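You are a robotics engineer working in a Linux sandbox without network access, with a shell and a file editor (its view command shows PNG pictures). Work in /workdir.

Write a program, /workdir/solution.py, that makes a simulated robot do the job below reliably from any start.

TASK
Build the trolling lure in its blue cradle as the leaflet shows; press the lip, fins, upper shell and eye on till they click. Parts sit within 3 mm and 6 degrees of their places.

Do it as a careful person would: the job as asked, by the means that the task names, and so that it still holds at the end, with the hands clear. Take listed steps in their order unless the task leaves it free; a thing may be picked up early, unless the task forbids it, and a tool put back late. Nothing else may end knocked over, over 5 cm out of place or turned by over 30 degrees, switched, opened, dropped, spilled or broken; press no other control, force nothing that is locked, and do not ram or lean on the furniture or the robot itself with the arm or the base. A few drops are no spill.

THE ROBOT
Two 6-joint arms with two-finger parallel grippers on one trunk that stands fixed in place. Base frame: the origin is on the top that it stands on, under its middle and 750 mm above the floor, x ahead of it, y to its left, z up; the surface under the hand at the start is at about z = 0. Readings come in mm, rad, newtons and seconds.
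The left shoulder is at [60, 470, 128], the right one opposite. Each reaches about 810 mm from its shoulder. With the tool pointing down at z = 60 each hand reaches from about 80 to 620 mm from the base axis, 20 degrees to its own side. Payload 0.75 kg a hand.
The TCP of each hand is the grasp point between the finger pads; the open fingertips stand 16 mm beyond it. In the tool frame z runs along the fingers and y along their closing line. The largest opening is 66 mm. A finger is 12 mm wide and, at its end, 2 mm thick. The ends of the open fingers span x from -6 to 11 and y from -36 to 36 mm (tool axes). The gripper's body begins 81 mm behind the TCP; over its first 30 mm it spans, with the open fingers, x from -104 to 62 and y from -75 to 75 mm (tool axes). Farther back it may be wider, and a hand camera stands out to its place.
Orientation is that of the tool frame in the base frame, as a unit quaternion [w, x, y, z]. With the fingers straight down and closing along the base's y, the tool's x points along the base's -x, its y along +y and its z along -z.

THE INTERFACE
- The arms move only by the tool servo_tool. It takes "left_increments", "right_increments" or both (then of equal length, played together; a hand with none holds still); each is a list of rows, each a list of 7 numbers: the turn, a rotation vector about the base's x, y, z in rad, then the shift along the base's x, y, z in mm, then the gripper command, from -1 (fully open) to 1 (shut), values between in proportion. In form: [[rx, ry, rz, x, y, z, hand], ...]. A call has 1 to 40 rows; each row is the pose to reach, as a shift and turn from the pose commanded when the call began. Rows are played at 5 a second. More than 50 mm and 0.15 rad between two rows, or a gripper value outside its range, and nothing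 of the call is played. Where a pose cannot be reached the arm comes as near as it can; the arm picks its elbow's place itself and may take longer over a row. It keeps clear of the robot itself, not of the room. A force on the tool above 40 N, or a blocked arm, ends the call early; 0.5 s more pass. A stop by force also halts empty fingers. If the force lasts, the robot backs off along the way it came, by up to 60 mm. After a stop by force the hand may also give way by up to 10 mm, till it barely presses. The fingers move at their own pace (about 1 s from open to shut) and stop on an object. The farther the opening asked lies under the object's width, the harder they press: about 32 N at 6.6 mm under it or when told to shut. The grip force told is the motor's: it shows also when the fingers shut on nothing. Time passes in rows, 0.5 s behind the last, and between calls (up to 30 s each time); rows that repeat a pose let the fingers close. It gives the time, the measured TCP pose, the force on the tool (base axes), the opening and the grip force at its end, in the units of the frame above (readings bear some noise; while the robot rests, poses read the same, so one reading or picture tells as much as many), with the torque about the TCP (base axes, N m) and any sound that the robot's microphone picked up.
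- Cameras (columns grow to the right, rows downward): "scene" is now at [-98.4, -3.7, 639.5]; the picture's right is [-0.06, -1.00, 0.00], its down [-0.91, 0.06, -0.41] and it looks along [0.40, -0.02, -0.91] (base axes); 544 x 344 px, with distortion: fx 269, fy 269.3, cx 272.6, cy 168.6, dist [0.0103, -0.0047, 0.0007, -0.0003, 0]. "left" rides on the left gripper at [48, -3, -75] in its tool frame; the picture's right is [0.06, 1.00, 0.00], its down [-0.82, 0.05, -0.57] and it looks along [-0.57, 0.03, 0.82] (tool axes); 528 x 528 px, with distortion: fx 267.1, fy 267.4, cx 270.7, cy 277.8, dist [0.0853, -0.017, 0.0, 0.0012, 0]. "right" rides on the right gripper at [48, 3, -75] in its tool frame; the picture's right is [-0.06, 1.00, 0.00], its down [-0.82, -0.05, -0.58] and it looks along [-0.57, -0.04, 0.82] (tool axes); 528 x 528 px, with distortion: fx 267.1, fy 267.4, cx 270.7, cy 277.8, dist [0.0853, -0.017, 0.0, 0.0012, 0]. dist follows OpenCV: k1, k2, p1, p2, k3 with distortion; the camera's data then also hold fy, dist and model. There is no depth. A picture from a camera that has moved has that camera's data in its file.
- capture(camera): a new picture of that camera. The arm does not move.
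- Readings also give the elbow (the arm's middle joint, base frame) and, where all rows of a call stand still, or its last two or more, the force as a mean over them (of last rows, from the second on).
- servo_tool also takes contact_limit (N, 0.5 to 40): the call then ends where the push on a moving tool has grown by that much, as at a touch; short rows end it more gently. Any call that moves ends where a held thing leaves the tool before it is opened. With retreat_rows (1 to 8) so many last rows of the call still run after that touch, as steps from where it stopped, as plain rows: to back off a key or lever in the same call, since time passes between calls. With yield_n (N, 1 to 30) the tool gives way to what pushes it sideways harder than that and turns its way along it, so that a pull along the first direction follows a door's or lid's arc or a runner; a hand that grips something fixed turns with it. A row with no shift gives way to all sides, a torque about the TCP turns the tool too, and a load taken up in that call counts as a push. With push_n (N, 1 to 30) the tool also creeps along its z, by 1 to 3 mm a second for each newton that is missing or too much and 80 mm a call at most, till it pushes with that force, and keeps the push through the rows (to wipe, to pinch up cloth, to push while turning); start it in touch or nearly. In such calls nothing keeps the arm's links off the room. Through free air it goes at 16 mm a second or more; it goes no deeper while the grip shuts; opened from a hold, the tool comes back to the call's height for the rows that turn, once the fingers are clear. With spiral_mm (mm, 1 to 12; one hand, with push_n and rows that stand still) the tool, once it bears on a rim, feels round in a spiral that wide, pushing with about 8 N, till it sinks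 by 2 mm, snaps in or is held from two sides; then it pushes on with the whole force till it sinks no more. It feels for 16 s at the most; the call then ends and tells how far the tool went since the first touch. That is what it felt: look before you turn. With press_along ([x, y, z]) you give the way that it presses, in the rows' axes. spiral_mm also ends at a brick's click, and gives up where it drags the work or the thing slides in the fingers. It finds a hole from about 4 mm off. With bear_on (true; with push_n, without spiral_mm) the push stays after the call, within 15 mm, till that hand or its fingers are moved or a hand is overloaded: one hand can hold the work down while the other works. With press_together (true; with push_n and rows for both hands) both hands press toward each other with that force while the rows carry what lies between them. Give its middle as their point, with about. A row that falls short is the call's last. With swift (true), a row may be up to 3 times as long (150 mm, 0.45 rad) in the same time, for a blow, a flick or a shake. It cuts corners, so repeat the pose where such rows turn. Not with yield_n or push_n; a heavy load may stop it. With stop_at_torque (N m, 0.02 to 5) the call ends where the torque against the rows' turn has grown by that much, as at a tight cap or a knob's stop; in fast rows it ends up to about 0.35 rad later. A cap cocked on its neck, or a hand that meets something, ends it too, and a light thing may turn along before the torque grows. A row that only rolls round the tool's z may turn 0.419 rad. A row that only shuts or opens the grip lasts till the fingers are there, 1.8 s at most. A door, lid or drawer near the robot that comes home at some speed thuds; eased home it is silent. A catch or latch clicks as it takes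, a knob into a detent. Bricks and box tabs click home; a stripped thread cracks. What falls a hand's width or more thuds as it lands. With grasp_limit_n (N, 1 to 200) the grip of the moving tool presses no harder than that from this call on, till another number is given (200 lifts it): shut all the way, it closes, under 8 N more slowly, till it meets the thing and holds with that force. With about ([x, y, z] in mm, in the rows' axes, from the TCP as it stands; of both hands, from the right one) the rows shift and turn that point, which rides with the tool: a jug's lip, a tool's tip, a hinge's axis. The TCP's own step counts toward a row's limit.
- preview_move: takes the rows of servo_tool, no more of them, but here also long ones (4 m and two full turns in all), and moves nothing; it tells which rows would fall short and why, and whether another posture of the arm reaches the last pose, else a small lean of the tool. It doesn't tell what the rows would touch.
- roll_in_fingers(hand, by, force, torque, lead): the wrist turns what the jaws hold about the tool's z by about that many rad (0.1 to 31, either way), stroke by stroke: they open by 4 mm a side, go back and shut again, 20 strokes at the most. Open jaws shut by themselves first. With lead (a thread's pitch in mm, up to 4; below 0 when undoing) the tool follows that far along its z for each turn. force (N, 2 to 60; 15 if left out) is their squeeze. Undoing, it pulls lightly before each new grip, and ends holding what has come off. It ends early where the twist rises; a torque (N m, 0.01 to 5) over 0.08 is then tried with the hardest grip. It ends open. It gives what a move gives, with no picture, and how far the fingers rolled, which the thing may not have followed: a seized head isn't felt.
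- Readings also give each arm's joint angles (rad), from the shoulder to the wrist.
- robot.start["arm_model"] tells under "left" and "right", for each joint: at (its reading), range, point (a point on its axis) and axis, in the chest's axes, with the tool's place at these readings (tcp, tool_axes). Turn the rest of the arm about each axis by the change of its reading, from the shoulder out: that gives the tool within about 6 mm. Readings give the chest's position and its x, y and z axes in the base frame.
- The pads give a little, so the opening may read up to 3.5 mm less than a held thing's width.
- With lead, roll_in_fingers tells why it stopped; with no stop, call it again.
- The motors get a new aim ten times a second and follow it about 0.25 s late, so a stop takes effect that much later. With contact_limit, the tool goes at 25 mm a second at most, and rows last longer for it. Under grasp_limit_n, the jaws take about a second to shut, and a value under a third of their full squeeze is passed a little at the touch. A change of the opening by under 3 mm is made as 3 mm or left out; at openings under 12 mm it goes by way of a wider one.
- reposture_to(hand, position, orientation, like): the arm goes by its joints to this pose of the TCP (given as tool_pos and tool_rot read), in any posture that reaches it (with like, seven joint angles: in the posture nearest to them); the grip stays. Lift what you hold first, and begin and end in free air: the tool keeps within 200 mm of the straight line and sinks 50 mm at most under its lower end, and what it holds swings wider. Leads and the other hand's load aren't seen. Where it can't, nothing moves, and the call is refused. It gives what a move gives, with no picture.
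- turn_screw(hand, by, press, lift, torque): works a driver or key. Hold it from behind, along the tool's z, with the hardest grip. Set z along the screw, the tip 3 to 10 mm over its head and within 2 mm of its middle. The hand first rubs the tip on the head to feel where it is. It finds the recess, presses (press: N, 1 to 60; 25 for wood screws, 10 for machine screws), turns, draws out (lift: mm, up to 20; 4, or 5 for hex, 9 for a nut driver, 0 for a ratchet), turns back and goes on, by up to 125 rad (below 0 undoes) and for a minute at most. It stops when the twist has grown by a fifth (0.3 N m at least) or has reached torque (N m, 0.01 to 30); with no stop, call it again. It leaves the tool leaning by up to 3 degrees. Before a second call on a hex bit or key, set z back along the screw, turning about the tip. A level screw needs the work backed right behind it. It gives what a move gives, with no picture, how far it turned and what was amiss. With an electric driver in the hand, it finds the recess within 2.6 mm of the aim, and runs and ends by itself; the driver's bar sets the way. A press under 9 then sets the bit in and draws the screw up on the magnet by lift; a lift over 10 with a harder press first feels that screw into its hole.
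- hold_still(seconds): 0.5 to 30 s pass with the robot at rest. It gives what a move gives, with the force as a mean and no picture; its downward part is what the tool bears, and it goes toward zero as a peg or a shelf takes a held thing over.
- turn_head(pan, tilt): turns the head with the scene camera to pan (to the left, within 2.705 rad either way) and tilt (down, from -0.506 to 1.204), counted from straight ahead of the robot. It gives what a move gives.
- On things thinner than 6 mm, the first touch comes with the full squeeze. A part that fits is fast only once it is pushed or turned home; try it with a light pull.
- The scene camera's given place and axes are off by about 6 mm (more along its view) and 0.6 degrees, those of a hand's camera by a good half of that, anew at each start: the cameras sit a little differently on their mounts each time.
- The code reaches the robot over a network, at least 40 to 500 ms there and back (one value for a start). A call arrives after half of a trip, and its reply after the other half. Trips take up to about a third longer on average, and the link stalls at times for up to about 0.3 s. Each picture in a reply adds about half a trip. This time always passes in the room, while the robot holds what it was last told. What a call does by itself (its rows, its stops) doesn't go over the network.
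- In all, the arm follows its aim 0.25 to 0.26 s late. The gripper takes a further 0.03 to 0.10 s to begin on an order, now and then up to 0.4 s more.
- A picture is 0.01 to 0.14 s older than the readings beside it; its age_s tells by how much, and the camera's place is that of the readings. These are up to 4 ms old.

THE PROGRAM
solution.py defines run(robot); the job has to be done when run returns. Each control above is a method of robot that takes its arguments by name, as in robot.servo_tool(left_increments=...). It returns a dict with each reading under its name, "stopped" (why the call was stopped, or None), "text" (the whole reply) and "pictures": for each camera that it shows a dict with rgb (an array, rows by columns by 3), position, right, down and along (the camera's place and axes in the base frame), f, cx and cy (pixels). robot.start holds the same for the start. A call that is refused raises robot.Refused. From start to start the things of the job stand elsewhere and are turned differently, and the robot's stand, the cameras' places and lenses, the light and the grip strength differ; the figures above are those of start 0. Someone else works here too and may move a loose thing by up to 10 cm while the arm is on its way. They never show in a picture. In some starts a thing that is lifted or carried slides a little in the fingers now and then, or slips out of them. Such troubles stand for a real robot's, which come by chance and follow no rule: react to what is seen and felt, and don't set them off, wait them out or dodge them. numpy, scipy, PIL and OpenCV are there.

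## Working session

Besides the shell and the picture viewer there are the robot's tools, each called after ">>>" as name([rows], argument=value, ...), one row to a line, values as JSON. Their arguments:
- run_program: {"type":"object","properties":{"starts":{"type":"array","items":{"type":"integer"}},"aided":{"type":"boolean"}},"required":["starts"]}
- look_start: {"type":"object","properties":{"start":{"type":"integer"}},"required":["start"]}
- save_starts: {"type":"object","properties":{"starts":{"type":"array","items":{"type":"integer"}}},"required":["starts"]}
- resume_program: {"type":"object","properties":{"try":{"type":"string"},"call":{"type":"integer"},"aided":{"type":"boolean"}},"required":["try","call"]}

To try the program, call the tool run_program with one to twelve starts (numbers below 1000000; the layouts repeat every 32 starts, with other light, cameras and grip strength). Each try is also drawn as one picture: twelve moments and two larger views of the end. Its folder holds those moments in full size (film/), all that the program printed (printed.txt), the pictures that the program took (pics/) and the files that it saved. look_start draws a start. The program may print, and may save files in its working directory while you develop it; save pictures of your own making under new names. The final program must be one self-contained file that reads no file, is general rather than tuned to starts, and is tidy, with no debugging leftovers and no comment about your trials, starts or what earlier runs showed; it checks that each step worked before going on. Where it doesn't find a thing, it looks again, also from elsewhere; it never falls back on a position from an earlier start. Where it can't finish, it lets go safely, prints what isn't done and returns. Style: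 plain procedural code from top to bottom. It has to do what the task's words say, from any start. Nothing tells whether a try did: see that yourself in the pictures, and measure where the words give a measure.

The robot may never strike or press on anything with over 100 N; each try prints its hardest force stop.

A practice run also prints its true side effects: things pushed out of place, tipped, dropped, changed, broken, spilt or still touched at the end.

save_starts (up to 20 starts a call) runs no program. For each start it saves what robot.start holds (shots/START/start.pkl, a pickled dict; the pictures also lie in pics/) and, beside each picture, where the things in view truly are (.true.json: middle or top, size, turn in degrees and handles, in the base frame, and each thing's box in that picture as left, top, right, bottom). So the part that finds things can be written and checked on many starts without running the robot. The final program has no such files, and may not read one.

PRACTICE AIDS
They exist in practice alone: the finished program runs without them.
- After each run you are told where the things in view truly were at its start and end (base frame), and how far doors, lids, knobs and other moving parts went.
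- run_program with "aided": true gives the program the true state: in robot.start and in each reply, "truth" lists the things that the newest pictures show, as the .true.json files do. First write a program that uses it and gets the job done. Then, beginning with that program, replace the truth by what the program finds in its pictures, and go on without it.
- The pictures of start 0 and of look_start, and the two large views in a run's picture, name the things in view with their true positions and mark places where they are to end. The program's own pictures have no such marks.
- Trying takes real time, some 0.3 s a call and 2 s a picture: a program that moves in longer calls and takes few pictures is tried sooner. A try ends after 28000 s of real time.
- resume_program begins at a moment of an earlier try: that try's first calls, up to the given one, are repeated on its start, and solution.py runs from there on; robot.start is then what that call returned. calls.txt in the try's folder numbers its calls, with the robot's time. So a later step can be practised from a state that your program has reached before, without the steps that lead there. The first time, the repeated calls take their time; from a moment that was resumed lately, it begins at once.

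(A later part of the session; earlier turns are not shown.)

```bash
cd /workdir; cat src/e_room.py src/f_finding.py
```

```text
# ---------------------------------------------------------------- keeping clear

MAP_CORNER, MAP_SIZE = np.array([-450, -700]), (950, 1400)
RIBS = [(-72, y, 2 * out + 7, 8, 40) for y, out in ((78, 26.1), (24, 30), (-36, 25.7), (-88, 17.3))]
STANDS = [(100, 197, 64, 8, 27), (100, 68, 56, 8, 27), (100, -70, 68, 8, 20), (100, -190, 68, 8, 20)]
LEAFLET_HALF = 210
BODY = np.vstack([box(np.linspace(-35, 30, 4), np.linspace(-75, 75, 7), (-97, -130)),
                  box(np.linspace(-108, -50, 4), (-30, 0, 30), (-97, -135)), box(-72, (-52, 52), -97),
                  box((40, 62), (-25, 0, 25), (-82, -120)), box((-50, 50), (-50, 50), -200)])
WORLD = {}
PARTS = []


def surface_points(piece, spacing=1.0):
    """Points spread over a convex piece."""
    points = []
    for corners in piece[ConvexHull(piece).simplices]:
        steps = np.linspace(0, 1, int(np.ptp(corners, axis=0).max() / spacing) + 2)
        a, b = (grid.ravel() for grid in np.meshgrid(steps, steps))
        points.append(np.c_[a, b, 1 - a - b][a + b < 1.001] @ corners)
    points = np.vstack(points)
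    return points[np.unique((points / spacing).round(), axis=0, return_index=True)[1]]


CLOUDS = {kind: np.vstack([surface_points(piece, 0.8) for piece in shape[0]]) for kind, shape in SHAPES.items()}


def cells(points):
    index = np.clip((points[..., :2] - MAP_CORNER).round().astype(int), 0, np.array(MAP_SIZE) - 1)
    return index[..., 0], index[..., 1]


def map_room(base, leaflet=pose((160, 0, 0)), half=290):
    """The heights of all that is fixed: the kit, the leaflet, the feet of the arms and of the camera's post."""
    x, y = np.meshgrid(*[np.arange(n) + c for n, c in zip(MAP_SIZE, MAP_CORNER)], indexing='ij')
    ground = np.zeros(MAP_SIZE, np.float32)
    for a, b, length, width, top in [(0, 0, *2 * MAT_HALF, MAT_TOP), PLATE] + HOLDERS + STANDS + RIBS + POSTS:
        ground[(abs(x - a) <= length / 2) & (abs(y - b) <= width / 2)] = top
    table = np.dstack([x, y, 0 * x])
    x, y, _ = np.moveaxis(carry(inverse(leaflet), table), -1, 0)
    walls = np.clip(1.9 * x, 0, 270) * (abs(y) < half) * (x < 200)
    x, y, _ = np.moveaxis(carry(inverse(base), table), -1, 0)
    post = np.clip(2.5 * (40 - x), 0, 600) * (abs(y) < 36)
    walls = np.max([walls, post, 12 * (np.hypot(x + 6, y) < 54)], axis=0)
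    for arm in ARMS.values():
        away = np.hypot(x - arm['shoulder'][0], y - arm['shoulder'][1])
        walls = np.maximum(walls, np.select([away < 80, away < 120], [200, 30]))
    WORLD['ground'], WORLD['walls'] = ground, walls.astype(np.float32)


def height_map(without=()):
    heights = np.maximum(WORLD['ground'], WORLD['walls'])
    for part in PARTS:
        if part['pose'] is not None and not any(part is other for other in without):
            points = carry(part['pose'], CLOUDS[part['kind']])
            np.maximum.at(heights, cells(points), points[:, 2])
    return heights


def widened(heights, by):
    return cv2.dilate(heights, cv2.getStructuringElement(cv2.MORPH_ELLIPSE, (2 * by + 1, 2 * by + 1)))


def finger_points(width, backs=(0, 2, 4, 7, 10, 14, 19, 25, 32, 41, 53, 75)):
    return np.vstack([box(np.linspace(-5.2 - .35 * back, 5.4 + .2 * back, 5),
                          np.outer((-1, 1), width / 2 + np.array([.1 * back, .5 + .28 * back, 1 + .45 * back])), -back)
                      for back in backs])


def clearance(heights, T, points):
    """How high the lowest of the points that ride with T stays over the map."""
    points = carry(T, points)
    return (points[..., 2] - heights[cells(points)]).min(-1)


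def held_parts():
    return [part for part in PARTS if part['hand']]


def hand_points(hand):
    """The hand with what it holds."""
    points = [BODY, finger_points(ARMS[hand]['width'], (0, 10, 25, 50))]
    return np.vstack(points + [carry(part['in hand'], CLOUDS[part['kind']][::40]) for part in PARTS if part['hand'] == hand])


def arm_cloud(hand, T):
    """Points all over the hand and along the forearm, with the tool at T."""
    q = joints_for(hand, T)
    arm = ARMS[hand]
    elbow = arm['shoulder'] + arm['links'][0] * (spin(2, q[0]) @ spin(1, q[1]))[:, 2]
    forearm = np.linspace(carry(arm['base'], elbow[None])[0], T[:3, 3] - 180 * T[:3, 2], 16)
    return np.vstack([carry(T, surface_points(block, 10)) for block in hand_blocks(arm['width'])]
                     + [(forearm[:, None] + box(*[(-25, 25)] * 3)).reshape(-1, 3)])


def distance_to(cloud, points):
    return cKDTree(cloud).query(points, distance_upper_bound=100)[0]


def follow(robot, hand, goal, pace=40.0):
    """Goes to these joint angles evenly."""
    arm = ARMS[hand]
    while True:
        aim = arm['q'] + arm['slack']
        end = goal + np.clip(arm['slack'] + 3 * (goal - arm['q']), -FRICTION_BAND, FRICTION_BAND)
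        path = forward(hand, np.linspace(aim, end, 21))
        steps = np.abs(displacement(path[:-1], path[1:])).reshape(-1, 2, 3)
        count = int(25 * (np.linalg.norm(steps, axis=2) / [0.14, pace]).max()) + 2
        share = np.arange(1, count + 1) / count
        share = (share - 0.25 * np.sin(2 * np.pi * share) / (2 * np.pi))[:38, None]
        reply = play(robot, hand, forward(hand, aim + share * (end - aim)), 2)
        if reply['stopped'] or count <= 38:
            return reply


def raised(hand, T, by):
    return np.clip(joints_for(hand, shifted(T, by * UP)), JOINT_LOW, JOINT_HIGH)


def route(hand, T):
    """Joint angles by which the hand gets to T over all that stands between, and whether the other arm leaves room."""
    heights, points, start = widened(height_map(held_parts()), 12), hand_points(hand), tool(hand)
    for level in np.arange(0, 240, 15):
        ups = [max(level - end[2, 3], 0) for end in (start, T)]
        ends = [raised(hand, end, up) for end, up in zip((start, T), ups)]
        way = true_pose(hand, np.linspace(*ends, 60), ARMS[hand]['calibration'])
        off_ends = np.minimum(*[np.linalg.norm(displacement(way, way[k]) * ([100] * 3 + [1] * 3), axis=1) for k in (0, -1)])
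        if (clearance(heights, way, points) > np.minimum(8 + off_ends / 3, 22)).all():
            break
    other = arm_cloud(OTHER[hand], tool(OTHER[hand]))
    room = min(distance_to(other, arm_cloud(hand, on)).min() for on in [*way[5::6], T])
    return ends[:1] * int(ups[0] > 0) + ends[1:] + [raised(hand, T, 0)] * int(ups[1] > 0), room > 28


def travel(robot, hand, T, ask_way=True):
    stops, free = route(hand, T)
    if ask_way and not free:
        park(robot, OTHER[hand])
    for q in stops:
        follow(robot, hand, q)


def tool_turns(leans):
    """Directions of the tool: straight down and leaning by these degrees to all sides, at all turns about itself."""
    angles = np.radians(np.arange(0, 360, 15))
    leaning = np.vstack([turn(np.radians(lean) * np.c_[np.cos(angles), np.sin(angles), 0 * angles][::2 if lean else 24])
                         for lean in leans])
    return (leaning[:, None] @ spin(2, angles) @ DOWN).reshape(-1, 3, 3)


def effort(hand, T):
    """How unwelcome a pose is to the arm: out of reach, near its limits or leaning."""
    room = joint_room(hand, T)
    return np.where(room > 0, 3 * np.maximum(0.15 - room, 0) / 0.15 + 5 * (1 + T[..., 2, 2]), np.inf)


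def way_to(hand, T):
    return np.abs(joints_for(hand, T) - ARMS[hand]['q']) @ [1, 1, 1, .5, .5, .25]


VIEW_TURNS = tool_turns((0, 15, 30, 45))


def viewpoint(hand, place, distance, along=-UP):
    """A pose from which the hand's camera sees a place clear of its fingers, as nearly along a direction as it can."""
    ray = unit([-0.17, 0, 1])
    T = pose(place, VIEW_TURNS) @ pose(-distance * ray - ARMS[hand]['mount'][:3, 3])
    cost = effort(hand, T) + way_to(hand, T) + 3 * np.linalg.norm(VIEW_TURNS @ ray - unit(along), axis=1)
    cost[clearance(widened(height_map(held_parts()), 12), T, hand_points(hand)) < 15] = np.inf
    return T[cost.argmin()] if np.isfinite(cost.min()) else None


WATCH_TURNS = tool_turns((15, 30, 45, 60))


def watch(robot, hand, place):
    """Brings a hand to where its camera sees, from the side, what the other one does at a place."""
    other = tool(OTHER[hand])
    cloud, heights = arm_cloud(OTHER[hand], other), widened(height_map(held_parts()), 12)
    T = np.vstack([pose(place, WATCH_TURNS) @ pose(-distance * unit([ahead, 0, 1]) - ARMS[hand]['mount'][:3, 3])
                   for distance in (150, 180, 220) for ahead in (-0.1, -0.25)] + [[tool(hand)]])
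    usable = (joint_room(hand, T) > 0.1) & (clearance(heights, T, hand_points(hand)) > 12)
    T = T[np.append(usable[:-1], True)]
    lens = T @ ARMS[hand]['mount']
    distance, toward = np.linalg.norm(place - lens[:, :3, 3], axis=1), unit(place - lens[:, :3, 3])
    seen = carry(inverse(lens), place[None])[:, 0]
    crossing = toward @ unit(place - (other @ ARMS[OTHER[hand]]['mount'])[:3, 3])
    cost = (distance / 50 + 4 * crossing ** 2 + 4 * np.abs(toward[:, 2] + 0.62) + 0.5 * way_to(hand, T)
            + 2 * (1 - unit(toward[:, :2]) @ unit(place - carry(ARMS[hand]['base'], ARMS[hand]['shoulder'][None])[0])[:2])
            + 9 * ((np.abs(seen[:, 0] / seen[:, 2]) > 0.5) | (np.abs(seen[:, 1] / seen[:, 2] + 0.45) > 0.24)))
    line = place - toward[:, None] * np.arange(25, 150, 8)[:, None]
    cost += 0.5 * np.maximum(14 - distance_to(cloud, line).min(1), 0) + 9 * (line[..., 2] < heights[cells(line)]).any(1)
    cost[:-1][distance_to(cloud, carry(T[:-1], hand_points(hand))).min(1) < 50] = np.inf
    for best in cost[:-1].argsort()[:10]:
        if cost[best] < cost[-1] - 1 and route(hand, T[best])[1]:
            return travel(robot, hand, T[best])


def park(robot, hand):
    side = 1 if hand == 'left' else -1
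    T = ARMS[hand]['base'] @ pose((270, side * 370, 175), spin(2, -side * 0.45) @ DOWN)
    if np.linalg.norm(tool(hand)[:3, 3] - T[:3, 3]) > 30:
        travel(robot, hand, T, False)


# ---------------------------------------------------------------- finding the parts

# The colours a kind may have, against the mat's grey: log red over green, and log yellow over blue.
HUES = {'belly fin': (.7, 3, .1, 1.05), 'tail fin': (.6, 1.6, .6, 2.5), 'back fin': (-3, -.35, -.2, .8),
        'brass': (-.1, .55, .7, 3), 'eye': (-.1, .55, .7, 3), 'lead': (-.2, .2, -.3, .3), 'ball': (-.2, .25, -.2, .45),
        'swivel': (-.2, .25, -.3, .4), 'lip': (-.3, .15, -.35, .3), 'lower shell': (-.15, .3, -.1, .6),
        'upper shell': (-.6, 1.2, .8, 4)}
YAWS = spin(2, np.radians(np.arange(0, 360, 15)))
FLIP, ON_SIDE = spin(0, np.pi), spin(1, np.pi / 2)


def on_peg(toward):
    """A fin lies on its peg and on its blade's edge, with either face up."""
    tipped = [turn(0.17 * np.cross(UP, face @ unit(toward))) @ face for face in (np.eye(3), FLIP)]
    return np.vstack([YAWS @ R for R in tipped])


RESTING = {'ball': YAWS[:1], 'lead': np.vstack([YAWS[:1], YAWS[:12] @ ON_SIDE]),
           'brass': np.vstack([YAWS[:1], YAWS[:12] @ ON_SIDE]), 'swivel': YAWS @ spin(0, -0.12),
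           'eye': np.vstack([YAWS[:1], [FLIP], YAWS[::2] @ spin(1, 0.75), YAWS[::2] @ spin(1, 2.0)]),
           'lip': np.vstack([YAWS @ ON_SIDE, YAWS]), 'tail fin': on_peg((0, -1, 0))[:24],
           'belly fin': on_peg((-1, -.3, 0)), 'back fin': on_peg((1, 0, 0)),
           'lower shell': np.vstack([YAWS, YAWS @ FLIP]), 'upper shell': np.vstack([YAWS, YAWS @ FLIP])}
# Where the kit's holders take the parts.
HOMES = {'lower shell': [pose((100, 129, 34))], 'upper shell': [pose((100, -140, 20))],
         'lead': [pose((-105, y, 21)) for y in (270, 220)], 'brass': [pose((-53, y, 20)) for y in (270, 220)],
         'ball': [pose((8, y, 24)) for y in (270, 220, 170)],
         'swivel': [pose((22, y, 23), spin(2, np.pi)) for y in (100, 38, -24)],
         'lip': [pose((28, -157.8, 31))], 'eye': [pose((28, -231.7, 20))]}
SURE = {'lower shell': .45, 'upper shell': .42, 'lead': .36, 'brass': .3, 'ball': .3, 'swivel': .45, 'lip': .42,
        'belly fin': .45, 'back fin': .45, 'tail fin': .45, 'eye': .42}
MIDDLES = {kind: (cloud.min(0) + cloud.max(0)) / 2 for kind, cloud in CLOUDS.items()}
RADII = {kind: np.linalg.norm(cloud - MIDDLES[kind], axis=1).max() for kind, cloud in CLOUDS.items()}


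def middle(kind, T):
    return carry(T, MIDDLES[kind][None])[..., 0, :]


def learn_grey(hand, views):
    spots = box(np.arange(-5, 60, 10), np.arange(-300, 300, 10), MAT_TOP)
    found = [colours(view, project(view, spots))[in_sight(view, spots)] for view in views]
    ARMS[hand]['grey'] = np.median(np.log(np.vstack(found) + 6), axis=0)


def in_sight(view, points):
    ahead = unit(points - view['pose'][:3, 3]) @ view['pose'][:3, 2] > 0.55
    return ahead & (sample(view['free'], project(view, points), False) > 0)


def has_hue(kind, view, rgb):
    red, green, blue = np.moveaxis(np.log(rgb + np.float32(6)) - ARMS[view['hand']]['grey'].astype(np.float32), -1, 0)
    low, high, dull, vivid = HUES[kind]
    return (low < red - green) & (red - green < high) & (dull < (red + green) / 2 - blue) & ((red + green) / 2 - blue < vivid)


def kit_blocks():
    """The kit's fixed things, and the rims of the mat and the cradle, as small blocks."""
    tops = [(*top, MAT_TOP) for top in HOLDERS + STANDS + RIBS + POSTS]
    for x, y, length, width, top, bottom in ((*PLATE, MAT_TOP), (0, 0, *2 * MAT_HALF, MAT_TOP, 0)):
        for side in (-.5, .5):
            for k in np.arange(-.45, .5, .1):
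                tops += [(x + side * length, y + k * width, 0, width / 10, top, bottom),
                         (x + k * length, y + side * width, length / 10, 0, top, bottom)]
    return [box((x - a / 2, x + a / 2), (y - b / 2, y + b / 2), heights) for x, y, a, b, *heights in tops]


KIT_BLOCKS = kit_blocks()


def floor_at(places):
    on_plate = (np.abs(places[..., :2] - PLATE[:2]) < np.array(PLATE[2:4]) / 2).all(-1)
    return np.where(on_plate, PLATE[4], MAT_TOP * (np.abs(places[..., :2]) < MAT_HALF).all(-1))


def unexplained(views, kinds, known, spots):
    """For each kind a map over the spots, of its colour or, if it is grey, of edges that nothing known explains."""
    sums, weights = dict.fromkeys(kinds, 0), 0
    for view in views:
        free = without(view, known, 10)['free']
        for block in KIT_BLOCKS:
            blot(free, view, block, 7)
        plain = cv2.morphologyEx(view['smooth'], cv2.MORPH_OPEN, np.ones((3, 3)))
        plain = cv2.GaussianBlur(np.log(plain / np.float32(64) + 12), (0, 0), 0.8)
        edges = np.sqrt((cv2.Sobel(plain, cv2.CV_32F, 1, 0) ** 2 + cv2.Sobel(plain, cv2.CV_32F, 0, 1) ** 2).mean(2)) / 8
        pixels = project(view, spots)
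        weight = in_sight(dict(view, free=free), spots) * np.minimum(
            150 / np.linalg.norm(spots - view['pose'][:3, 3], axis=-1), 1) ** 2
        weights = weights + weight
        for kind in kinds:
            sums[kind] = sums[kind] + weight * (np.clip((sample(edges, pixels) - .015) / .05, 0, 1)
                                                if HUES[kind][0] < 0 < HUES[kind][1] and HUES[kind][2] < 0
                                                else has_hue(kind, view, colours(view, pixels)))
    blurs = {kind: max(RADII[kind] / 6, 2.2) for kind in kinds}
    return {kind: cv2.GaussianBlur(sums[kind], (0, 0), blur) / (cv2.GaussianBlur(weights, (0, 0), blur) + 0.1)
            for kind, blur in blurs.items()}


def best_views(views, place, count=4):
    """The nearest views that show a place, from differing sides."""
    around = place + box((-7, 7), (-7, 7), (0,))
    showing = [view for view in views if in_sight(view, around).sum() >= 3]
    chosen = []
    for view in sorted(showing, key=lambda view: np.linalg.norm(view['pose'][:3, 3] - place)):
        if all(np.linalg.norm(view['pose'][:3, 3] - other['pose'][:3, 3]) > 15 for other in chosen):
            chosen.append(view)
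    return chosen[:count]


def slide_over(kind, views, T, shifts):
    """The best of these shifts of a pose, by the edges under its outline, and its score."""
    total, count = 0, 10
    for view in views:
        _, at, normal, bright = silhouette(kind, view, T)
        every = len(at) // 30 + 1
        at, normal, bright = at[::every], normal[::every], bright[::every]
        moved = at + (project(view, middle(kind, T) + shifts) - project(view, middle(kind, T)[None]))[:, None]
        if len(at):
            apart = 1.5 + RADII[kind] / 20
            inside, outside = colours(view, moved - apart * normal), colours(view, moved + apart * normal)
            step = contrast(inside, outside, bright, SHAPES[kind][1]) * 60 / ((inside + outside).mean(-1) / 2 + 12)
            total, count = total + np.clip(step / 20, -0.3, 1).sum(1), count + len(at)
    return (total.max() / count, shifted(T, shifts[total.argmax()])) if count > 10 else (0.0, T)


def likeness(kind, views, T):
    """The share of the part's body that shows the part's colour."""
    body = carry(T, MIDDLES[kind] + 0.8 * (CLOUDS[kind][::len(CLOUDS[kind]) // 100] - MIDDLES[kind]))
    return np.concatenate([has_hue(kind, view, colours(view, project(view, body))[in_sight(view, body)])
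                           for view in views] + [[0]]).mean()


def shine(views, place):
    """How much a highlight stands out on a ball at this place, from 0 to 1."""
    inner = place + box(*[np.linspace(-2.8, 2.8, 7)] * 3)
    ratios = [0.0]
    for view in views:
        ray = unit(place - view['pose'][:3, 3])
        across = unit(np.cross(ray, (1, 0, 0)))
        rim = place + lathe([(5, 0)]) @ np.array([across, np.cross(ray, across), ray])
        values = [colours(view, project(view, points)).min(-1) + 12 for points in (inner, rim)]
        ratios.append(np.percentile(values[0], 99) / max(np.percentile(values[0], 65), np.percentile(values[1], 80)))
    return np.clip((np.mean(ratios[1:] or ratios) - 1.1) / 0.5, 0, 1)


def tried_at(kind, views, place):
    """The poses in which a part of this kind might lie at a place."""
    size = RADII[kind]
    reach = np.linspace(-1, 1, 7) * max(size / 3, 5.4)
    shifts = box(reach, reach, (0, 6, 12) if 'fin' in kind else (0,))
    tries = []
    for R in RESTING[kind]:
        T = pose(place - R @ MIDDLES[kind], R)
        T[2, 3] = floor_at(place) - (CLOUDS[kind] @ R[2]).min()
        tries.append(slide_over(kind, views, T, shifts))
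    tries.sort(key=lambda tried: -tried[0])
    return [T for score, T in tries[:4 if size > 20 else 2] if score > 0.2]


def settled(kind, views, T):
    """A part fitted from a rough pose, with a score for how well the pictures bear it out."""
    turning = 0.3 if RADII[kind] > 15 else 0.1
    T, share = fit_part(kind, views, T, [turning] * 3 + [6] * 3, (8, 6, 4, 3, 2) if RADII[kind] > 15 else (4, 3, 2, 2))
    if kind == 'ball':
        share = np.sqrt(min(share, 0.5) * shine(views, T[:3, 3]))
    sunk = (floor_at(carry(T, CLOUDS[kind])) - carry(T, CLOUDS[kind])[:, 2]).max()
    score = share * min(likeness(kind, views, T) / 0.4, 1) * (-16 < sunk < 4 or kind == 'swivel' or 'shell' in kind)
    return {'kind': kind, 'pose': T, 'score': score, 'hand': None, 'seat': None}


def candidates(views, kinds, known, around, radius):
    xs, ys = (np.arange(c - r, c + r, 2.0) for c, r in zip(around, radius))
    spots = np.stack([*np.meshgrid(xs, ys, indexing='ij'), np.zeros((len(xs), len(ys)))], -1)
    spots[..., 2] = floor_at(spots) + 8
    open_table = cv2.dilate(WORLD['walls'][cells(spots)], np.ones((7, 7))) == 0
    found = []
    for kind, level in unexplained(views, kinds, known, spots).items():
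        level = (level * open_table).astype(np.float32)
        peaks = np.argwhere((level == cv2.dilate(level, np.ones((5, 5)))) & (level > 0.12))
        peaks = peaks[np.argsort(-level[tuple(peaks.T)])][:(25 if RADII[kind] < 15 else 4)]
        for place in spots[tuple(peaks.T)]:
            near = best_views(views, place)
            found += [settled(kind, near, T) for T in tried_at(kind, near, place)]
    return found


def apart(part, other):
    """Whether two parts can both be where they are said to be."""
    inner = [carry(one['pose'], MIDDLES[one['kind']] + 0.7 * (CLOUDS[one['kind']][::8] - MIDDLES[one['kind']]))[:, :2]
             for one in (part, other)]
    return cKDTree(inner[0]).query(inner[1])[0].min() > 1.5


def missing():
    return {kind: count for kind in SHAPES
            if (count := len(SEATS.get(kind, [0])) - sum(part['kind'] == kind for part in PARTS)) > 0}


def accept(found, least):
    for part in sorted(found, key=lambda part: -part['score']):
        if part['score'] > least * SURE[part['kind']] and part['kind'] in missing() and all(
                apart(part, other) for other in PARTS if other['hand'] is None):
            PARTS.append(part)


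def find_parts(views, around=(0, 0), radius=(250, 480)):
    """Adds to the known parts those of the missing ones that these views show."""
    accept([settled(kind, best_views(views, middle(kind, T)), T) for kind in missing() for T in HOMES.get(kind, [])
            if (np.abs(T[:2, 3] - around) < radius).all()], 1.4)
    for kinds in (('lower shell', 'upper shell'), ('tail fin', 'belly fin', 'back fin', 'eye', 'brass'),
                  ('ball', 'lead'), ('lip', 'swivel')):
        kinds = [kind for kind in kinds if kind in missing()]
        if kinds:
            accept(candidates(views, kinds, PARTS, around, radius), 1.0)


def find_leaflet(views):
    """The pose of the middle of the leaflet's lower edge, or None."""
    xs, ys = np.arange(130, 220.0), np.arange(-360, 360.0)
    spots = np.stack([*np.meshgrid(xs, ys, indexing='ij'), np.zeros((len(xs), len(ys)))], -1)
    rise, weight = 0, 0.1
    for view in views:
        seen = in_sight(view, spots)
        value = np.log(colours(view, project(view, spots)).mean(-1) + 12)
        step = np.roll(value, -5, 0) - np.roll(value, 1, 0)
        rise, weight = rise + seen * np.clip(step / 0.3, -1, 1), weight + seen
    along = np.r_[np.arange(-206, 207, 4), np.outer((-1, 1), np.arange(216, 260, 4)).ravel()]
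    tries = box(np.arange(154, 190), np.arange(-90, 91, 3), np.radians(np.arange(-4, 4.1, 0.5)))
    points = np.dstack([tries[:, 1:2] + along - ys[0], tries[:, :1] - tries[:, 2:] * along - xs[0]])
    score = (sample((rise / weight).astype(np.float32), points) * np.sign(LEAFLET_HALF - np.abs(along))).mean(1)
    x, y, yaw = tries[score.argmax()]
    return pose((x, y, 0), spin(2, yaw)) if score.max() > 0.3 else None
```

```bash
cd /workdir; cat src/g_grasps.py src/h_handling.py; cat harness.py lib.py ed.py build.py; cat old/exp_survey.py; ls old
```

```text
# ---------------------------------------------------------------- choosing a grasp

def grasps(contact, yaws, depths):
    """Tool poses in a part's frame, and their prices. The fingers close level through a point, lean
    about their closing line and end so far past the point."""
    R = spin(2, np.radians(yaws))[:, None] @ spin(1, np.radians(np.arange(-50, 51, 10))) @ DOWN
    poses = np.vstack([pose(contact, R.reshape(-1, 3, 3)) @ pose((0, 0, depth)) for depth in depths])
    return poses, np.repeat(np.arange(len(depths)), len(poses) // len(depths))


ALL_ROUND, ALONG_X, ALONG_Y = np.arange(0, 360, 30), (90, 270), (0, 180)
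GRASPS = {'lower shell': grasps((0, 6, 0), ALONG_X, (6,)), 'upper shell': grasps((0, 30, 5), ALONG_X, (3, 1.5)),
          'lead': grasps((0, 0, 6.5), ALL_ROUND, (3.5, 1.5)), 'brass': grasps((0, 0, 6), ALL_ROUND, (3.5, 1.5)),
          'ball': grasps((0, 0, 0), ALL_ROUND, (2.5, 1)), 'swivel': grasps((0, 0, 0), ALONG_X, (2, 0.5)),
          'lip': grasps((0, 8, 4.5), ALONG_X, (3, 1.5)), 'eye': grasps((0, 0, 3), ALL_ROUND, (2, 0.5)),
          'belly fin': grasps((0, 0, 3.5), ALONG_Y, (2.5, 1)), 'back fin': grasps((0, 0, 3.5), ALONG_Y, (2.5, 1)),
          'tail fin': grasps((0, 0, 3.5), ALONG_X, (2.5, 1))}
WIDTHS = {'lower shell': 54, 'upper shell': 54, 'lead': 13, 'brass': 11, 'ball': 12, 'swivel': 10, 'lip': 3,
          'eye': 14, 'belly fin': 9, 'back fin': 9, 'tail fin': 9}
# The turns that leave a part looking the same.
OVER = np.array([np.eye(3), spin(1, np.pi)])
SAME = {kind: pose(R=turns) for kinds, turns in (
    (SHAPES, OVER[:1]), (('swivel', 'lip', 'tail fin'), OVER), (('lead', 'brass'), np.vstack([YAWS, YAWS @ FLIP])),
    (('eye',), YAWS), (('ball',), tool_turns((0, 30))[::2] @ DOWN)) for kind in kinds}
# How high over its seat a part meets the lure, and where the fingers let go of it.
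ENTRY = {'lower shell': 14, 'upper shell': 11, 'lead': 11, 'brass': 10, 'ball': 6, 'swivel': 5, 'lip': 7, 'eye': 5,
         'belly fin': 6, 'back fin': 6, 'tail fin': 6}
RELEASE = {'lower shell': 0.5, 'upper shell': 1, 'lead': 2, 'brass': 2, 'ball': 3.5, 'swivel': 3, 'lip': 1, 'eye': 1,
           'belly fin': 1, 'back fin': 1, 'tail fin': 1}
PLAY = 9      # how much wider than a part the fingers stand when they go round it


def strain(hand, T, width, heights):
    """How unwelcome poses are to the arm, and for what stands near the fingers."""
    cost = np.maximum(effort(hand, T), effort(hand, shifted(T, 25 * UP)))
    usable = np.isfinite(cost) & (T[..., 2, 2] < -0.55)
    fingers = np.vstack([finger_points(width - 2), finger_points(width + PLAY)])
    prices = np.where(clearance(widened(heights, 10), T[usable], BODY) > 6, 0, np.inf)
    for by, price in ((1, np.inf), (3, 2), (6, 0.7)):
        prices += np.where(clearance(widened(heights, by), T[usable], fingers) > 0.4, 0, price)
    cost[usable] += prices
    return np.where(usable, cost, np.inf)


def best_grasp(hand, part, goal):
    """The price of the best grasp that takes the part from where it is to the goal, and that grasp."""
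    kind, heights = part['kind'], height_map([part])
    poses, prices = GRASPS[kind]
    prices = prices + strain(hand, shifted(goal, RELEASE[kind] * UP) @ poses, WIDTHS[kind], heights)
    poses, prices = poses[np.isfinite(prices)], prices[np.isfinite(prices)]
    poses = SAME[kind][:, None] @ poses
    prices = prices + strain(hand, part['pose'] @ poses, WIDTHS[kind], heights)
    prices += 0.1 * way_to(hand, part['pose'] @ poses)
    return (prices.min(), poses.reshape(-1, 4, 4)[prices.argmin()]) if prices.size else (np.inf, None)


# ---------------------------------------------------------------- taking a part

def lure():
    return next(part for part in PARTS if part['kind'] == 'lower shell')


def views_on(part, views):
    """The views, less what the other parts hide of this one."""
    shell, centre = lure(), middle(part['kind'], part['pose'])
    others = [other for other in PARTS if other is not part and other is not shell]
    if part is shell:
        return [without(view, others, 5) for view in views]
    return [dict(without(view, [other for other in others if (middle(other['kind'], other['pose']) - centre)
                                @ unit(view['pose'][:3, 3] - centre) > 2]), face=shell['pose']) for view in views]


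def backed(T, by):
    return T @ pose((0, 0, -by))


def approach(robot, hand, T):
    """Brings the open fingers round a part, along their own direction."""
    settle(robot, hand, backed(T, 16), within=1.0)
    for back in (9, 4, 0):
        step_to(robot, hand, backed(T, back)[:3, 3])
    return settle(robot, hand, T, within=0.5, angle=0.1)


def shut(robot, hand, force=200):
    ARMS[hand]['grip'] = 1.0
    return slide(robot, hand, (0, 0, 0), hold=3, grasp_limit_n=force)


def holds(hand, kind):
    return WIDTHS[kind] - 3.6 < ARMS[hand]['width'] < WIDTHS[kind] + 1.5 and ARMS[hand]['width'] > 0.6


def confirm(part, views):
    """Fits a lying part anew; tells whether it is still there."""
    found = settled(part['kind'], views_on(part, views), part['pose'])
    trace('confirm', part, found)
    if found['score'] > 0.7 * SURE[part['kind']]:
        part['pose'] = found['pose']
    return found['score'] > 0.7 * SURE[part['kind']]


def take(robot, hand, part, goal):
    """Looks at a part from near and picks it up; tells whether the hand has it."""
    kind = part['kind']
    T = part['pose'] @ best_grasp(hand, part, goal)[1]
    ARMS[hand]['grip'] = float(max(1 - (WIDTHS[kind] + PLAY + 3 * ('shell' in kind)) / 33, -1))
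    sides = backed(T, 28) @ pose([(-45, 0, 0), (0, 45, 0), (0, -45, 0), (-25, 0, -30), (25, 0, -30), (0, 0, -40)])
    usable = (joint_room(hand, sides) > 0) & (clearance(widened(height_map(), 10), sides, hand_points(hand)) > 8)
    views = []
    for place in (sides[usable.argmax()], backed(T, 28)):
        travel(robot, hand, place)
        views.append(look(robot, hand))
    if not confirm(part, views):
        return False
    price, grasp = best_grasp(hand, part, goal)
    if not np.isfinite(price):
        return False
    T = part['pose'] @ grasp
    if np.linalg.norm(gap(tool(hand), T)[:3]) > 0.2:
        travel(robot, hand, backed(T, 25))
    approach(robot, hand, T)
    trace('at', hand, T, price)
    in_hand = inverse(tool(hand)) @ part['pose']
    shut(robot, hand)
    in_hand[1, 3] = inverse(grasp)[1, 3]
    part.update({'hand': hand, 'in hand': in_hand, 'seat': None})
    move(robot, hand, shifted(tool(hand), 22 * UP), 6.0)
    trace('lifted', hand)
    if not holds(hand, kind):
        part['hand'] = None
    return holds(hand, kind)


# ---------------------------------------------------------------- putting a part in its place

CRADLE = pose((-72, 1.6, 44.8))


def seat_pose(kind, seat):
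    return CRADLE if kind == 'lower shell' else lure()['pose'] @ SEATS[kind][seat]


def nearest_same(kind, T, goal):
    """The goal, turned as near to T as the part's symmetry allows."""
    if kind == 'ball':
        return pose(goal[:3, 3], T[:3, :3])
    goals = goal @ SAME[kind]
    goal = goals[np.linalg.norm(gap(goals, T)[:, :3], axis=1).argmin()]
    return nudged(goal, gap(goal, T) * [0, 0, len(goals) > 2, 0, 0, 0])


def see_lure(views):
    """Fits the lure anew, and moves the parts that sit in it along."""
    shell = lure()
    top = next((part for part in PARTS if part['kind'] == 'upper shell' and part['seat'] is not None), shell)
    T, share = fit_part(top['kind'], views_on(top, views), top['pose'], [.01, .04, .01, 1.5, 1.5, 1], (5, 3, 2, 2))
    trace('lure', T, share)
    change = T @ inverse(top['pose'])
    for part in PARTS:
        if part['seat'] is not None and share > 0.3:
            part['pose'] = change @ part['pose']
    return share


def see_held(part, views):
    """Fits a held part anew, also where it has slid; tells the share of its edges that was found."""
    kind, T = part['kind'], tool(part['hand'])
    views, axes = views_on(part, views), np.kron(np.eye(2), T[:3, :3])
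    spread = axes @ np.diag(np.square([.05, .06, .05, 2, .6, 2])) @ axes.T
    shifts = box(np.arange(-6, 6.1), (0,), np.arange(-6, 6.1)) @ T[:3, :3].T
    slid = [slide_over(kind, views, T @ pose(R=spin(1, lean)) @ part['in hand'], shifts) for lean in np.arange(-.3, .31, .1)]
    fits = []
    for start in [part['pose']] + [start for _, start in sorted(slid, key=lambda tried: -tried[0])[:2]]:
        fitted, share = fit_part(kind, views, start, spread, (6, 4, 3, 2, 2) if 'shell' in kind else (4, 3, 2, 2))
        change = displacement(part['pose'], fitted)
        fits.append((share - 0.4 * np.linalg.norm(change[:3]) - 0.01 * np.linalg.norm(change[3:]), share, fitted))
    _, share, fitted = max(fits, key=lambda fit: fit[0])
    trace('held', inverse(T) @ fitted, part['in hand'], share)
    if share > 0.25:
        part['pose'], part['in hand'] = fitted, inverse(T) @ fitted
    return share


def hover_pose(part, seat, height):
    """The tool's pose with the held part this high over its seat."""
    goal = nearest_same(part['kind'], part['pose'], seat_pose(part['kind'], seat))
    return shifted(goal, height * seat_pose(part['kind'], seat)[:3, 2]) @ inverse(part['in hand'])


def bring(robot, part, seat):
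    """Carries the held part over its seat and lines it up there; tells whether it is still in the hand."""
    hand, kind = part['hand'], part['kind']
    goal = seat_pose(kind, seat)
    poses = shifted(goal, RELEASE[kind] * UP) @ SAME[kind] @ inverse(part['in hand'])
    prices = strain(hand, poses, WIDTHS[kind], height_map([part])) + 0.1 * way_to(hand, poses)
    travel(robot, hand, shifted(poses[np.argmin(np.minimum(prices, 50 + effort(hand, poses)))], (ENTRY[kind] + 14) * UP))
    watch(robot, OTHER[hand], goal[:3, 3] + 12 * UP)
    angle = 0.008 if 'shell' in kind else 0.03
    for attempt in range(5):
        if not holds(hand, kind):
            return False
        views = [look(robot, side) for side in HANDS]
        if kind != 'lower shell':
            see_lure(views)
        see_held(part, views)
        T, point = hover_pose(part, seat, ENTRY[kind] + 2.5), part['in hand'][:3, 3]
        miss = displacement(part['pose'], T @ part['in hand'])
        trace('miss', miss)
        if np.hypot(*miss[3:5]) < 0.6 and abs(miss[5]) < 1.5 and np.linalg.norm(miss[:3]) < 1.5 * angle:
            break
        if np.linalg.norm(miss[:3]) > angle * (1.5 if attempt else 1):
            settle(robot, hand, shifted(T, 9 * UP), point, 9, angle)
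        if tool(hand)[2, 3] > T[2, 3] + 7:
            step_to(robot, hand, (T @ pose(point))[:3, 3] + 3 * UP, point)
        settle(robot, hand, T, point, 0.35, 1)
    return True


def lower(robot, part, seat):
    """Lowers the held part into its seat; tells how high over it the part comes to rest."""
    hand, kind = part['hand'], part['kind']
    goal, point = seat_pose(kind, seat), part['in hand'][:3, 3]
    for height in (ENTRY[kind] + 0.3, ENTRY[kind] - 2):
        step_to(robot, hand, goal[:3, 3] + height * goal[:3, 2], point)
        trace('low', gap(goal, part['pose']))
    for _ in range(4):
        height = gap(goal, part['pose'])[5]
        if height < RELEASE[kind] + 0.7:
            break
        slide(robot, hand, shift_command(hand, -min(height - RELEASE[kind], 6) * goal[:3, 2]), hold=2)
        trace('low', gap(goal, part['pose']))
    return gap(goal, part['pose'])[5]


def let_go(robot, hand):
    """Opens the fingers a little and draws them off."""
    for part in PARTS:
        if part['hand'] == hand:
            part['hand'] = None
    open_to(robot, hand, ARMS[hand]['width'] + PLAY)
    move(robot, hand, backed(tool(hand), 26), 6.0)


def check_seat(robot, part, seat):
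    """How a part that was let go lies against its seat."""
    kind = part['kind']
    views = [look(robot, side) for side in HANDS]
    part['pose'] = nearest_same(kind, part['pose'], seat_pose(kind, seat))
    if kind != 'lower shell':
        see_lure(views)
    goal = nearest_same(kind, part['pose'], seat_pose(kind, seat))
    part['pose'], share = fit_part(kind, views_on(part, views), goal, [.1] * 3 + [2, 2, 4])
    part['seat'] = seat
    trace('seat', displacement(goal, part['pose']), share)
    return share
import pickle, time, glob, os
np.set_printoptions(precision=2, suppress=True, linewidth=190)
LOG = {'calls': [], 'views': [], 'truth': None, 'n': 0, 't': 0, 'marks': []}
class Rec:
    def __init__(s, r):
        s.r = r; s.start = r.start; s.Refused = r.Refused; LOG['truth'] = r.start.get('truth'); LOG['truth0'] = LOG['truth']
        LOG['all'] = {}
    def __getattr__(s, name):
        f = getattr(s.r, name)
        def call(**k):
            rep = f(**k); LOG['n'] += 1; LOG['t'] = rep.get('t', LOG['t']); LOG['last'] = rep
            extra = {a: b for a, b in rep.items() if not a.startswith(('left', 'right', 'chest', 'head', 'text', 'truth', 'pictures', 'taken')) and a != 't' and b is not None}
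            if extra: trace('reply', name, extra)
            if rep.get('truth'): LOG['truth'] = rep['truth']
            LOG['calls'].append((LOG['n'], name, {a: (b if not a.endswith('increments') else (a[0], len(b), b[-1])) for a, b in k.items()},
                                 {a: b for a, b in rep.items() if a not in ('pictures', 'truth')}))
            return rep
        return call
_look = look
def look(robot, hand, *a, **k):
    v = _look(robot, hand, *a, **k)
    LOG['views'].append(dict({a: b for a, b in v.items() if not (isinstance(b, np.ndarray) and b.size > 1000)}, n=LOG['n'], truth=LOG['truth'], tag=LOG.get('tag'),
                             tools={h: tool(h) for h in HANDS}, widths={h: ARMS[h]['width'] for h in HANDS}, qs={h: ARMS[h]['q'] for h in HANDS},
                             parts=[dict(p) for p in PARTS]))
    os.makedirs('views', exist_ok=True); cv2.imwrite('views/%d.png' % LOG['n'], v['rgb'][:, :, ::-1], [cv2.IMWRITE_PNG_COMPRESSION, 1])
    return v
STATE = ('ARMS', 'PARTS', 'WORLD')
def save():
    LOG.pop('last', None)
    pickle.dump((LOG, {k: globals()[k] for k in STATE if k in globals()}), open('log.pkl', 'wb'))
def mark(name):
    pickle.dump(({k: globals()[k] for k in STATE if k in globals()}, LOG['n'], LOG.get('offset')), open('mark_%s.pkl' % name, 'wb'))
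    print('MARK', name, 'call', LOG['n'], 't', round(LOG['t']))
def restore(run, name):
    st, LOG['n'], LOG['offset'] = pickle.load(open('/workdir/runs/%s/mark_%s.pkl' % (run, name), 'rb'))
    for k, v in st.items(): globals()[k].clear(); (globals()[k].update if isinstance(v, dict) else globals()[k].extend)(v)
def truth(name=None):
    if LOG.get('offset') is None:
        LOG['offset'] = np.array([t for t in LOG['truth0'] if t['name'] == 'upper lure shell'][0]['centre']) - [100, -140, 30]
    return [dict(t, centre=np.array(t['centre']) - LOG['offset']) for t in LOG['truth'] if name is None or name in t['name']]
def down(x, y, z, yaw=0, pitch=0, roll=0):
    return pose((x, y, z), spin(2, np.radians(yaw)) @ spin(1, np.radians(pitch)) @ spin(0, np.radians(roll)) @ DOWN)
def run(robot):
    robot = Rec(robot); t0 = time.time()
    try: experiment(robot)
    finally:
        save(); print('calls', LOG['n'], 'pics', len(LOG['views']), 'sim t', round(LOG['t']), 'real', round(time.time() - t0), 'cpu', round(time.process_time()))
def txt(r,h):
    skip=('left_','right_','left j','right j','chest','head','t:','truth')
    return 'w%.1f g%.0f F%s | '%(r[h+'_gripper_width'],r[h+'_grasp_force'],np.round(r[h+'_ft_force']))+' '.join(l for l in r['text'].split('\n') if not l.startswith(skip))[:420]
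def ps(T): return '%s r%s'%(T[:3,3].round(1),np.degrees(turn_vector(T[:3,:3])).round(1))
def tt(name): return ['%s y%d t%d'%(t['centre'].astype(int),t['yaw'],t['tilt']) for t in truth(name)]

def fmt(x):
    if isinstance(x, dict) and 'kind' in x: return '%s@%s s%.2f' % (x['kind'], middle(x['kind'], x['pose']).round(1), x['score'])
    if isinstance(x, np.ndarray) and x.shape == (4, 4): return ps(x)
    if isinstance(x, np.ndarray) and x.shape == (6,): return '%s r%s' % (x[3:].round(1), np.degrees(x[:3]).round(1))
    if isinstance(x, float): return '%.2f' % x
    return str(x)
def trace(what, *a):
    if what == 'at': a = (a[0], gap(a[1], tool(a[0])), 'lean %d' % np.degrees(np.arccos(-a[1][2, 2])), a[2])
    if what == 'lifted': a = (ARMS[a[0]]['width'],)
    if what == 'held': a = (displacement(a[1], a[0]), a[2])
    line = '%d %s %s' % (LOG['n'], what, ' '.join(fmt(x) for x in a))
    open('trace.txt', 'a').write(' '.join(line.split()) + '\n')
def true_at(kind, c):
    t = [t for t in truth() if KIND.get(t['name']) == kind]
    return min(t, key=lambda t: np.linalg.norm(t['centre'] - c)) if t else None
KIND={'lower lure shell':'lower shell','upper lure shell':'upper shell','lead ballast weight':'lead','brass ballast weight':'brass','rattle ball':'ball','hook swivel':'swivel','diving lip':'lip','tail fin':'tail fin','back fin':'back fin','belly fin':'belly fin','lure eye':'eye'}
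import glob,pickle,time,sys,os,json
for _f in sorted(glob.glob('/workdir/src/*.py')): exec(compile(open(_f).read(),_f,'exec'))
from mont import mont
np.set_printoptions(precision=2,suppress=True,linewidth=190)
def dots(view,P,s=1,im=None,c=(0,255,255),gamma=1):
    if im is None: im=cv2.resize((255*(view['rgb']/255.)**gamma).astype(np.uint8),None,fx=s,fy=s,interpolation=cv2.INTER_CUBIC)
    for u in project(view,np.asarray(P,float)):
        if (np.abs(u)<900).all(): cv2.circle(im,tuple(((u+.5)*s-.5).round().astype(int)),1 if s>1 else 0,c,-1)
    return im
def load(run):
    LOG,st=pickle.load(open(glob.glob(f'/workdir/runs/{run}*/log.pkl')[0],'rb'))
    for k,v in st.items():
        if k in globals(): globals()[k].clear(); (globals()[k].update if isinstance(v,dict) else globals()[k].extend)(v)
    for d in LOG['views']: d['dir']=glob.glob(f'/workdir/runs/{run}*/')[0]
    return LOG
def view_of(d):
    rgb=cv2.imdecode(d['jpg'],1) if 'jpg' in d else np.ascontiguousarray(cv2.imread(d['dir']+'views/%d.png'%d['n'])[:,:,::-1]); v=dict(d); v.update(rgb=rgb,free=np.ones(rgb.shape[:2],np.uint8),smooth=cv2.GaussianBlur(rgb.astype(np.uint16)*64,(0,0),0.7))
    mask_fingers(v,d['widths'][d['hand']]); o=OTHER[d['hand']]
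    for b in hand_blocks(d['widths'][o]): blot(v['free'],v,carry(d['tools'][o],b),5)
    return v
def label(im,t):
    im=np.ascontiguousarray(im); cv2.putText(im,str(t),(4,16),0,0.55,(0,255,255),2); return im
def down(x, y, z, yaw=0, pitch=0, roll=0):
    return pose((x, y, z), spin(2, np.radians(yaw)) @ spin(1, np.radians(pitch)) @ spin(0, np.radians(roll)) @ DOWN)
def rect(v,T,a0,a1,b0,b1,s,grid=10,gamma=.6):
    """ortho onto plane z=0 of frame T; a=T.x to the right, b=T.y up"""
    a=np.arange(a0,a1,1/s); b=np.arange(b1,b0,-1/s); A,B=np.meshgrid(a,b); P=carry(T,np.stack([A,B,0*A],-1).reshape(-1,3))
    uv=project(v,P).reshape(*A.shape,2).astype(np.float32); im=cv2.remap((255*(v['rgb']/255.)**gamma).astype(np.uint8),uv,None,cv2.INTER_CUBIC)
    if grid: gridon(im,a0,a1,b0,b1,s,grid)
    return im
def gridon(im,a0,a1,b0,b1,s,grid):
    for x in np.arange(np.ceil(a0/grid)*grid,a1,grid):
        cv2.putText(im,str(int(x)),(int((x-a0)*s)-8,10),0,.38,(0,255,255),1)
        for y in np.arange(np.ceil(b0/grid)*grid,b1,grid): cv2.circle(im,(int(round((x-a0)*s)),int(round((b1-y)*s))),1,(0,255,255),-1)
    for y in np.arange(np.ceil(b0/grid)*grid,b1,grid): cv2.putText(im,str(int(y)),(0,int((b1-y)*s)+4),0,.38,(0,255,255),1)
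def crop(v,kind,T,r=None,size=300,gamma=.7,also=()):
    P=np.vstack(SHAPES[kind][0]); uv=project(v,carry(T,P)); c=(uv.max(0)+uv.min(0))/2; r=r or max((uv.max(0)-uv.min(0)).max()*.62,22); s=size/2/r
    im=cv2.warpAffine((255*(v['rgb']/255.)**gamma).astype(np.uint8),np.array([[s,0,size/2-s*c[0]],[0,s,size/2-s*c[1]]]),(size,size),flags=cv2.INTER_CUBIC)
    for k,TT,col in [(kind,T,(0,255,255))]+[(a,b,(255,0,255)) for a,b in also]:
        for u in silhouette(k,v,TT)[1]: cv2.circle(im,tuple(((u-c)*s+size/2).round().astype(int).clip(-999,999)),1,col,-1)
    return im
def ps(T): return '%s r%s'%(T[:3,3].round(1),np.degrees(turn_vector(T[:3,:3])).round(1))
KIND={'lower lure shell':'lower shell','upper lure shell':'upper shell','lead ballast weight':'lead','brass ballast weight':'brass','rattle ball':'ball','hook swivel':'swivel','diving lip':'lip','tail fin':'tail fin','back fin':'back fin','belly fin':'belly fin','lure eye':'eye'}
def survey(s):
    L=load('01[67]_start%d'%s); off=np.array([t for t in L['truth0'] if t['name']=='upper lure shell'][0]['centre'])-[100,-140,30]
    th=[]
    for d in L['views'][::-1]:
        for t in d['truth']:
            c=np.array(t['centre'])-off
            if t['name'] in KIND and not any(k==KIND[t['name']] and (np.linalg.norm(c-p)<4 or k not in('lead','brass','ball','swivel')) for k,p,_ in th): th.append((KIND[t['name']],c,t))
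    return [view_of(d) for d in L['views'] if d['tag']!='fingers'],th

def trace(*a): pass
def sub(f,a,b):
    f='/workdir/'+(f if '.' in f else __import__('glob').glob('/workdir/src/%s_*.py'%f)[0][9:]); s=open(f).read(); assert s.count(a)==1,(f,s.count(a),a); open(f,'w').write(s.replace(a,b))
def fn(f,name,new):
    """replace top-level function `name` (up to the next top-level statement) by new text ('' deletes)"""
    import re
    f='/workdir/'+(f if '.' in f else __import__('glob').glob('/workdir/src/%s_*.py'%f)[0][9:]); s=open(f).read()
    m=re.search(r'^def %s\(.*?(?=^\S|\Z)'%name,s,re.S|re.M) if False else None
    a=s.index('def %s('%name); assert a==0 or s[a-1]=='\n'; m=re.compile(r'^\S',re.M).search(s,s.index('\n',a)+1); b=m.start() if m else len(s)
    open(f,'w').write(s[:a]+(new.strip('\n')+('\n\n\n' if m else '\n') if new else '')+s[b:])
import glob,sys
def source(): return ''.join(open(f).read() for f in sorted(glob.glob('/workdir/src/*.py')))
if __name__=='__main__':
    if len(sys.argv)>1:   # dev: python3 build.py exp.py
        open('/workdir/solution.py','w').write(source()+'\n\n'+open('/workdir/harness.py').read()+'\n\n'+open(sys.argv[1]).read())
    else: open('/workdir/solution.py','w').write(source())
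    compile(open('/workdir/solution.py').read(),'solution.py','exec')
def begin(robot):
    meet_arms(robot)
    M=find_mat(robot.start['pictures']['scene'])
    for h in HANDS: ARMS[h]['base']=inverse(M)
    map_room(inverse(M))
    for h in HANDS: park(robot,h)
    for h in HANDS:
        sg=1 if h=='left' else -1
        LOG['tag']='cal'
        for i,(x,y,z,yaw,p,r) in enumerate([(-10,190,135,0,0,0),(-30,130,115,-70,0,0),(-40,220,95,60,0,0),(40,150,85,-130,0,0),(-60,200,80,0,20,0)]):
            T=down(x,sg*y-(20 if sg<0 else 0),z,sg*yaw,p,sg*r)
            if joint_room(h,T)<0: continue
            travel(robot,h,T); v=look(robot,h)
        LOG['tag']='survey'
        for x,y in [(-100,30),(70,30),(70,130),(-100,130),(-100,230),(70,230),(70,330),(-100,330)]:
            T=viewpoint(h,(x,sg*y,10),200)
            travel(robot,h,T); v=look(robot,h)
        LOG['tag']='fingers'
        park(robot,h); sh=[measure_fingers(look(robot,h),h)]
        open_to(robot,h,20); slide(robot,h,(0,0,0),hold=2); sh.append(measure_fingers(look(robot,h),h)); open_to(robot,h,66)
        print(h,np.round(sh,2),np.round([v['share'] for v in LOG['views'][-15:]],2))
    LOG['scene']=robot.capture(camera='scene')['pictures']['scene']
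    LOG['tag']=None
    mark('cal')
def experiment(robot):
    begin(robot)
exp_survey.py
src_1430
```

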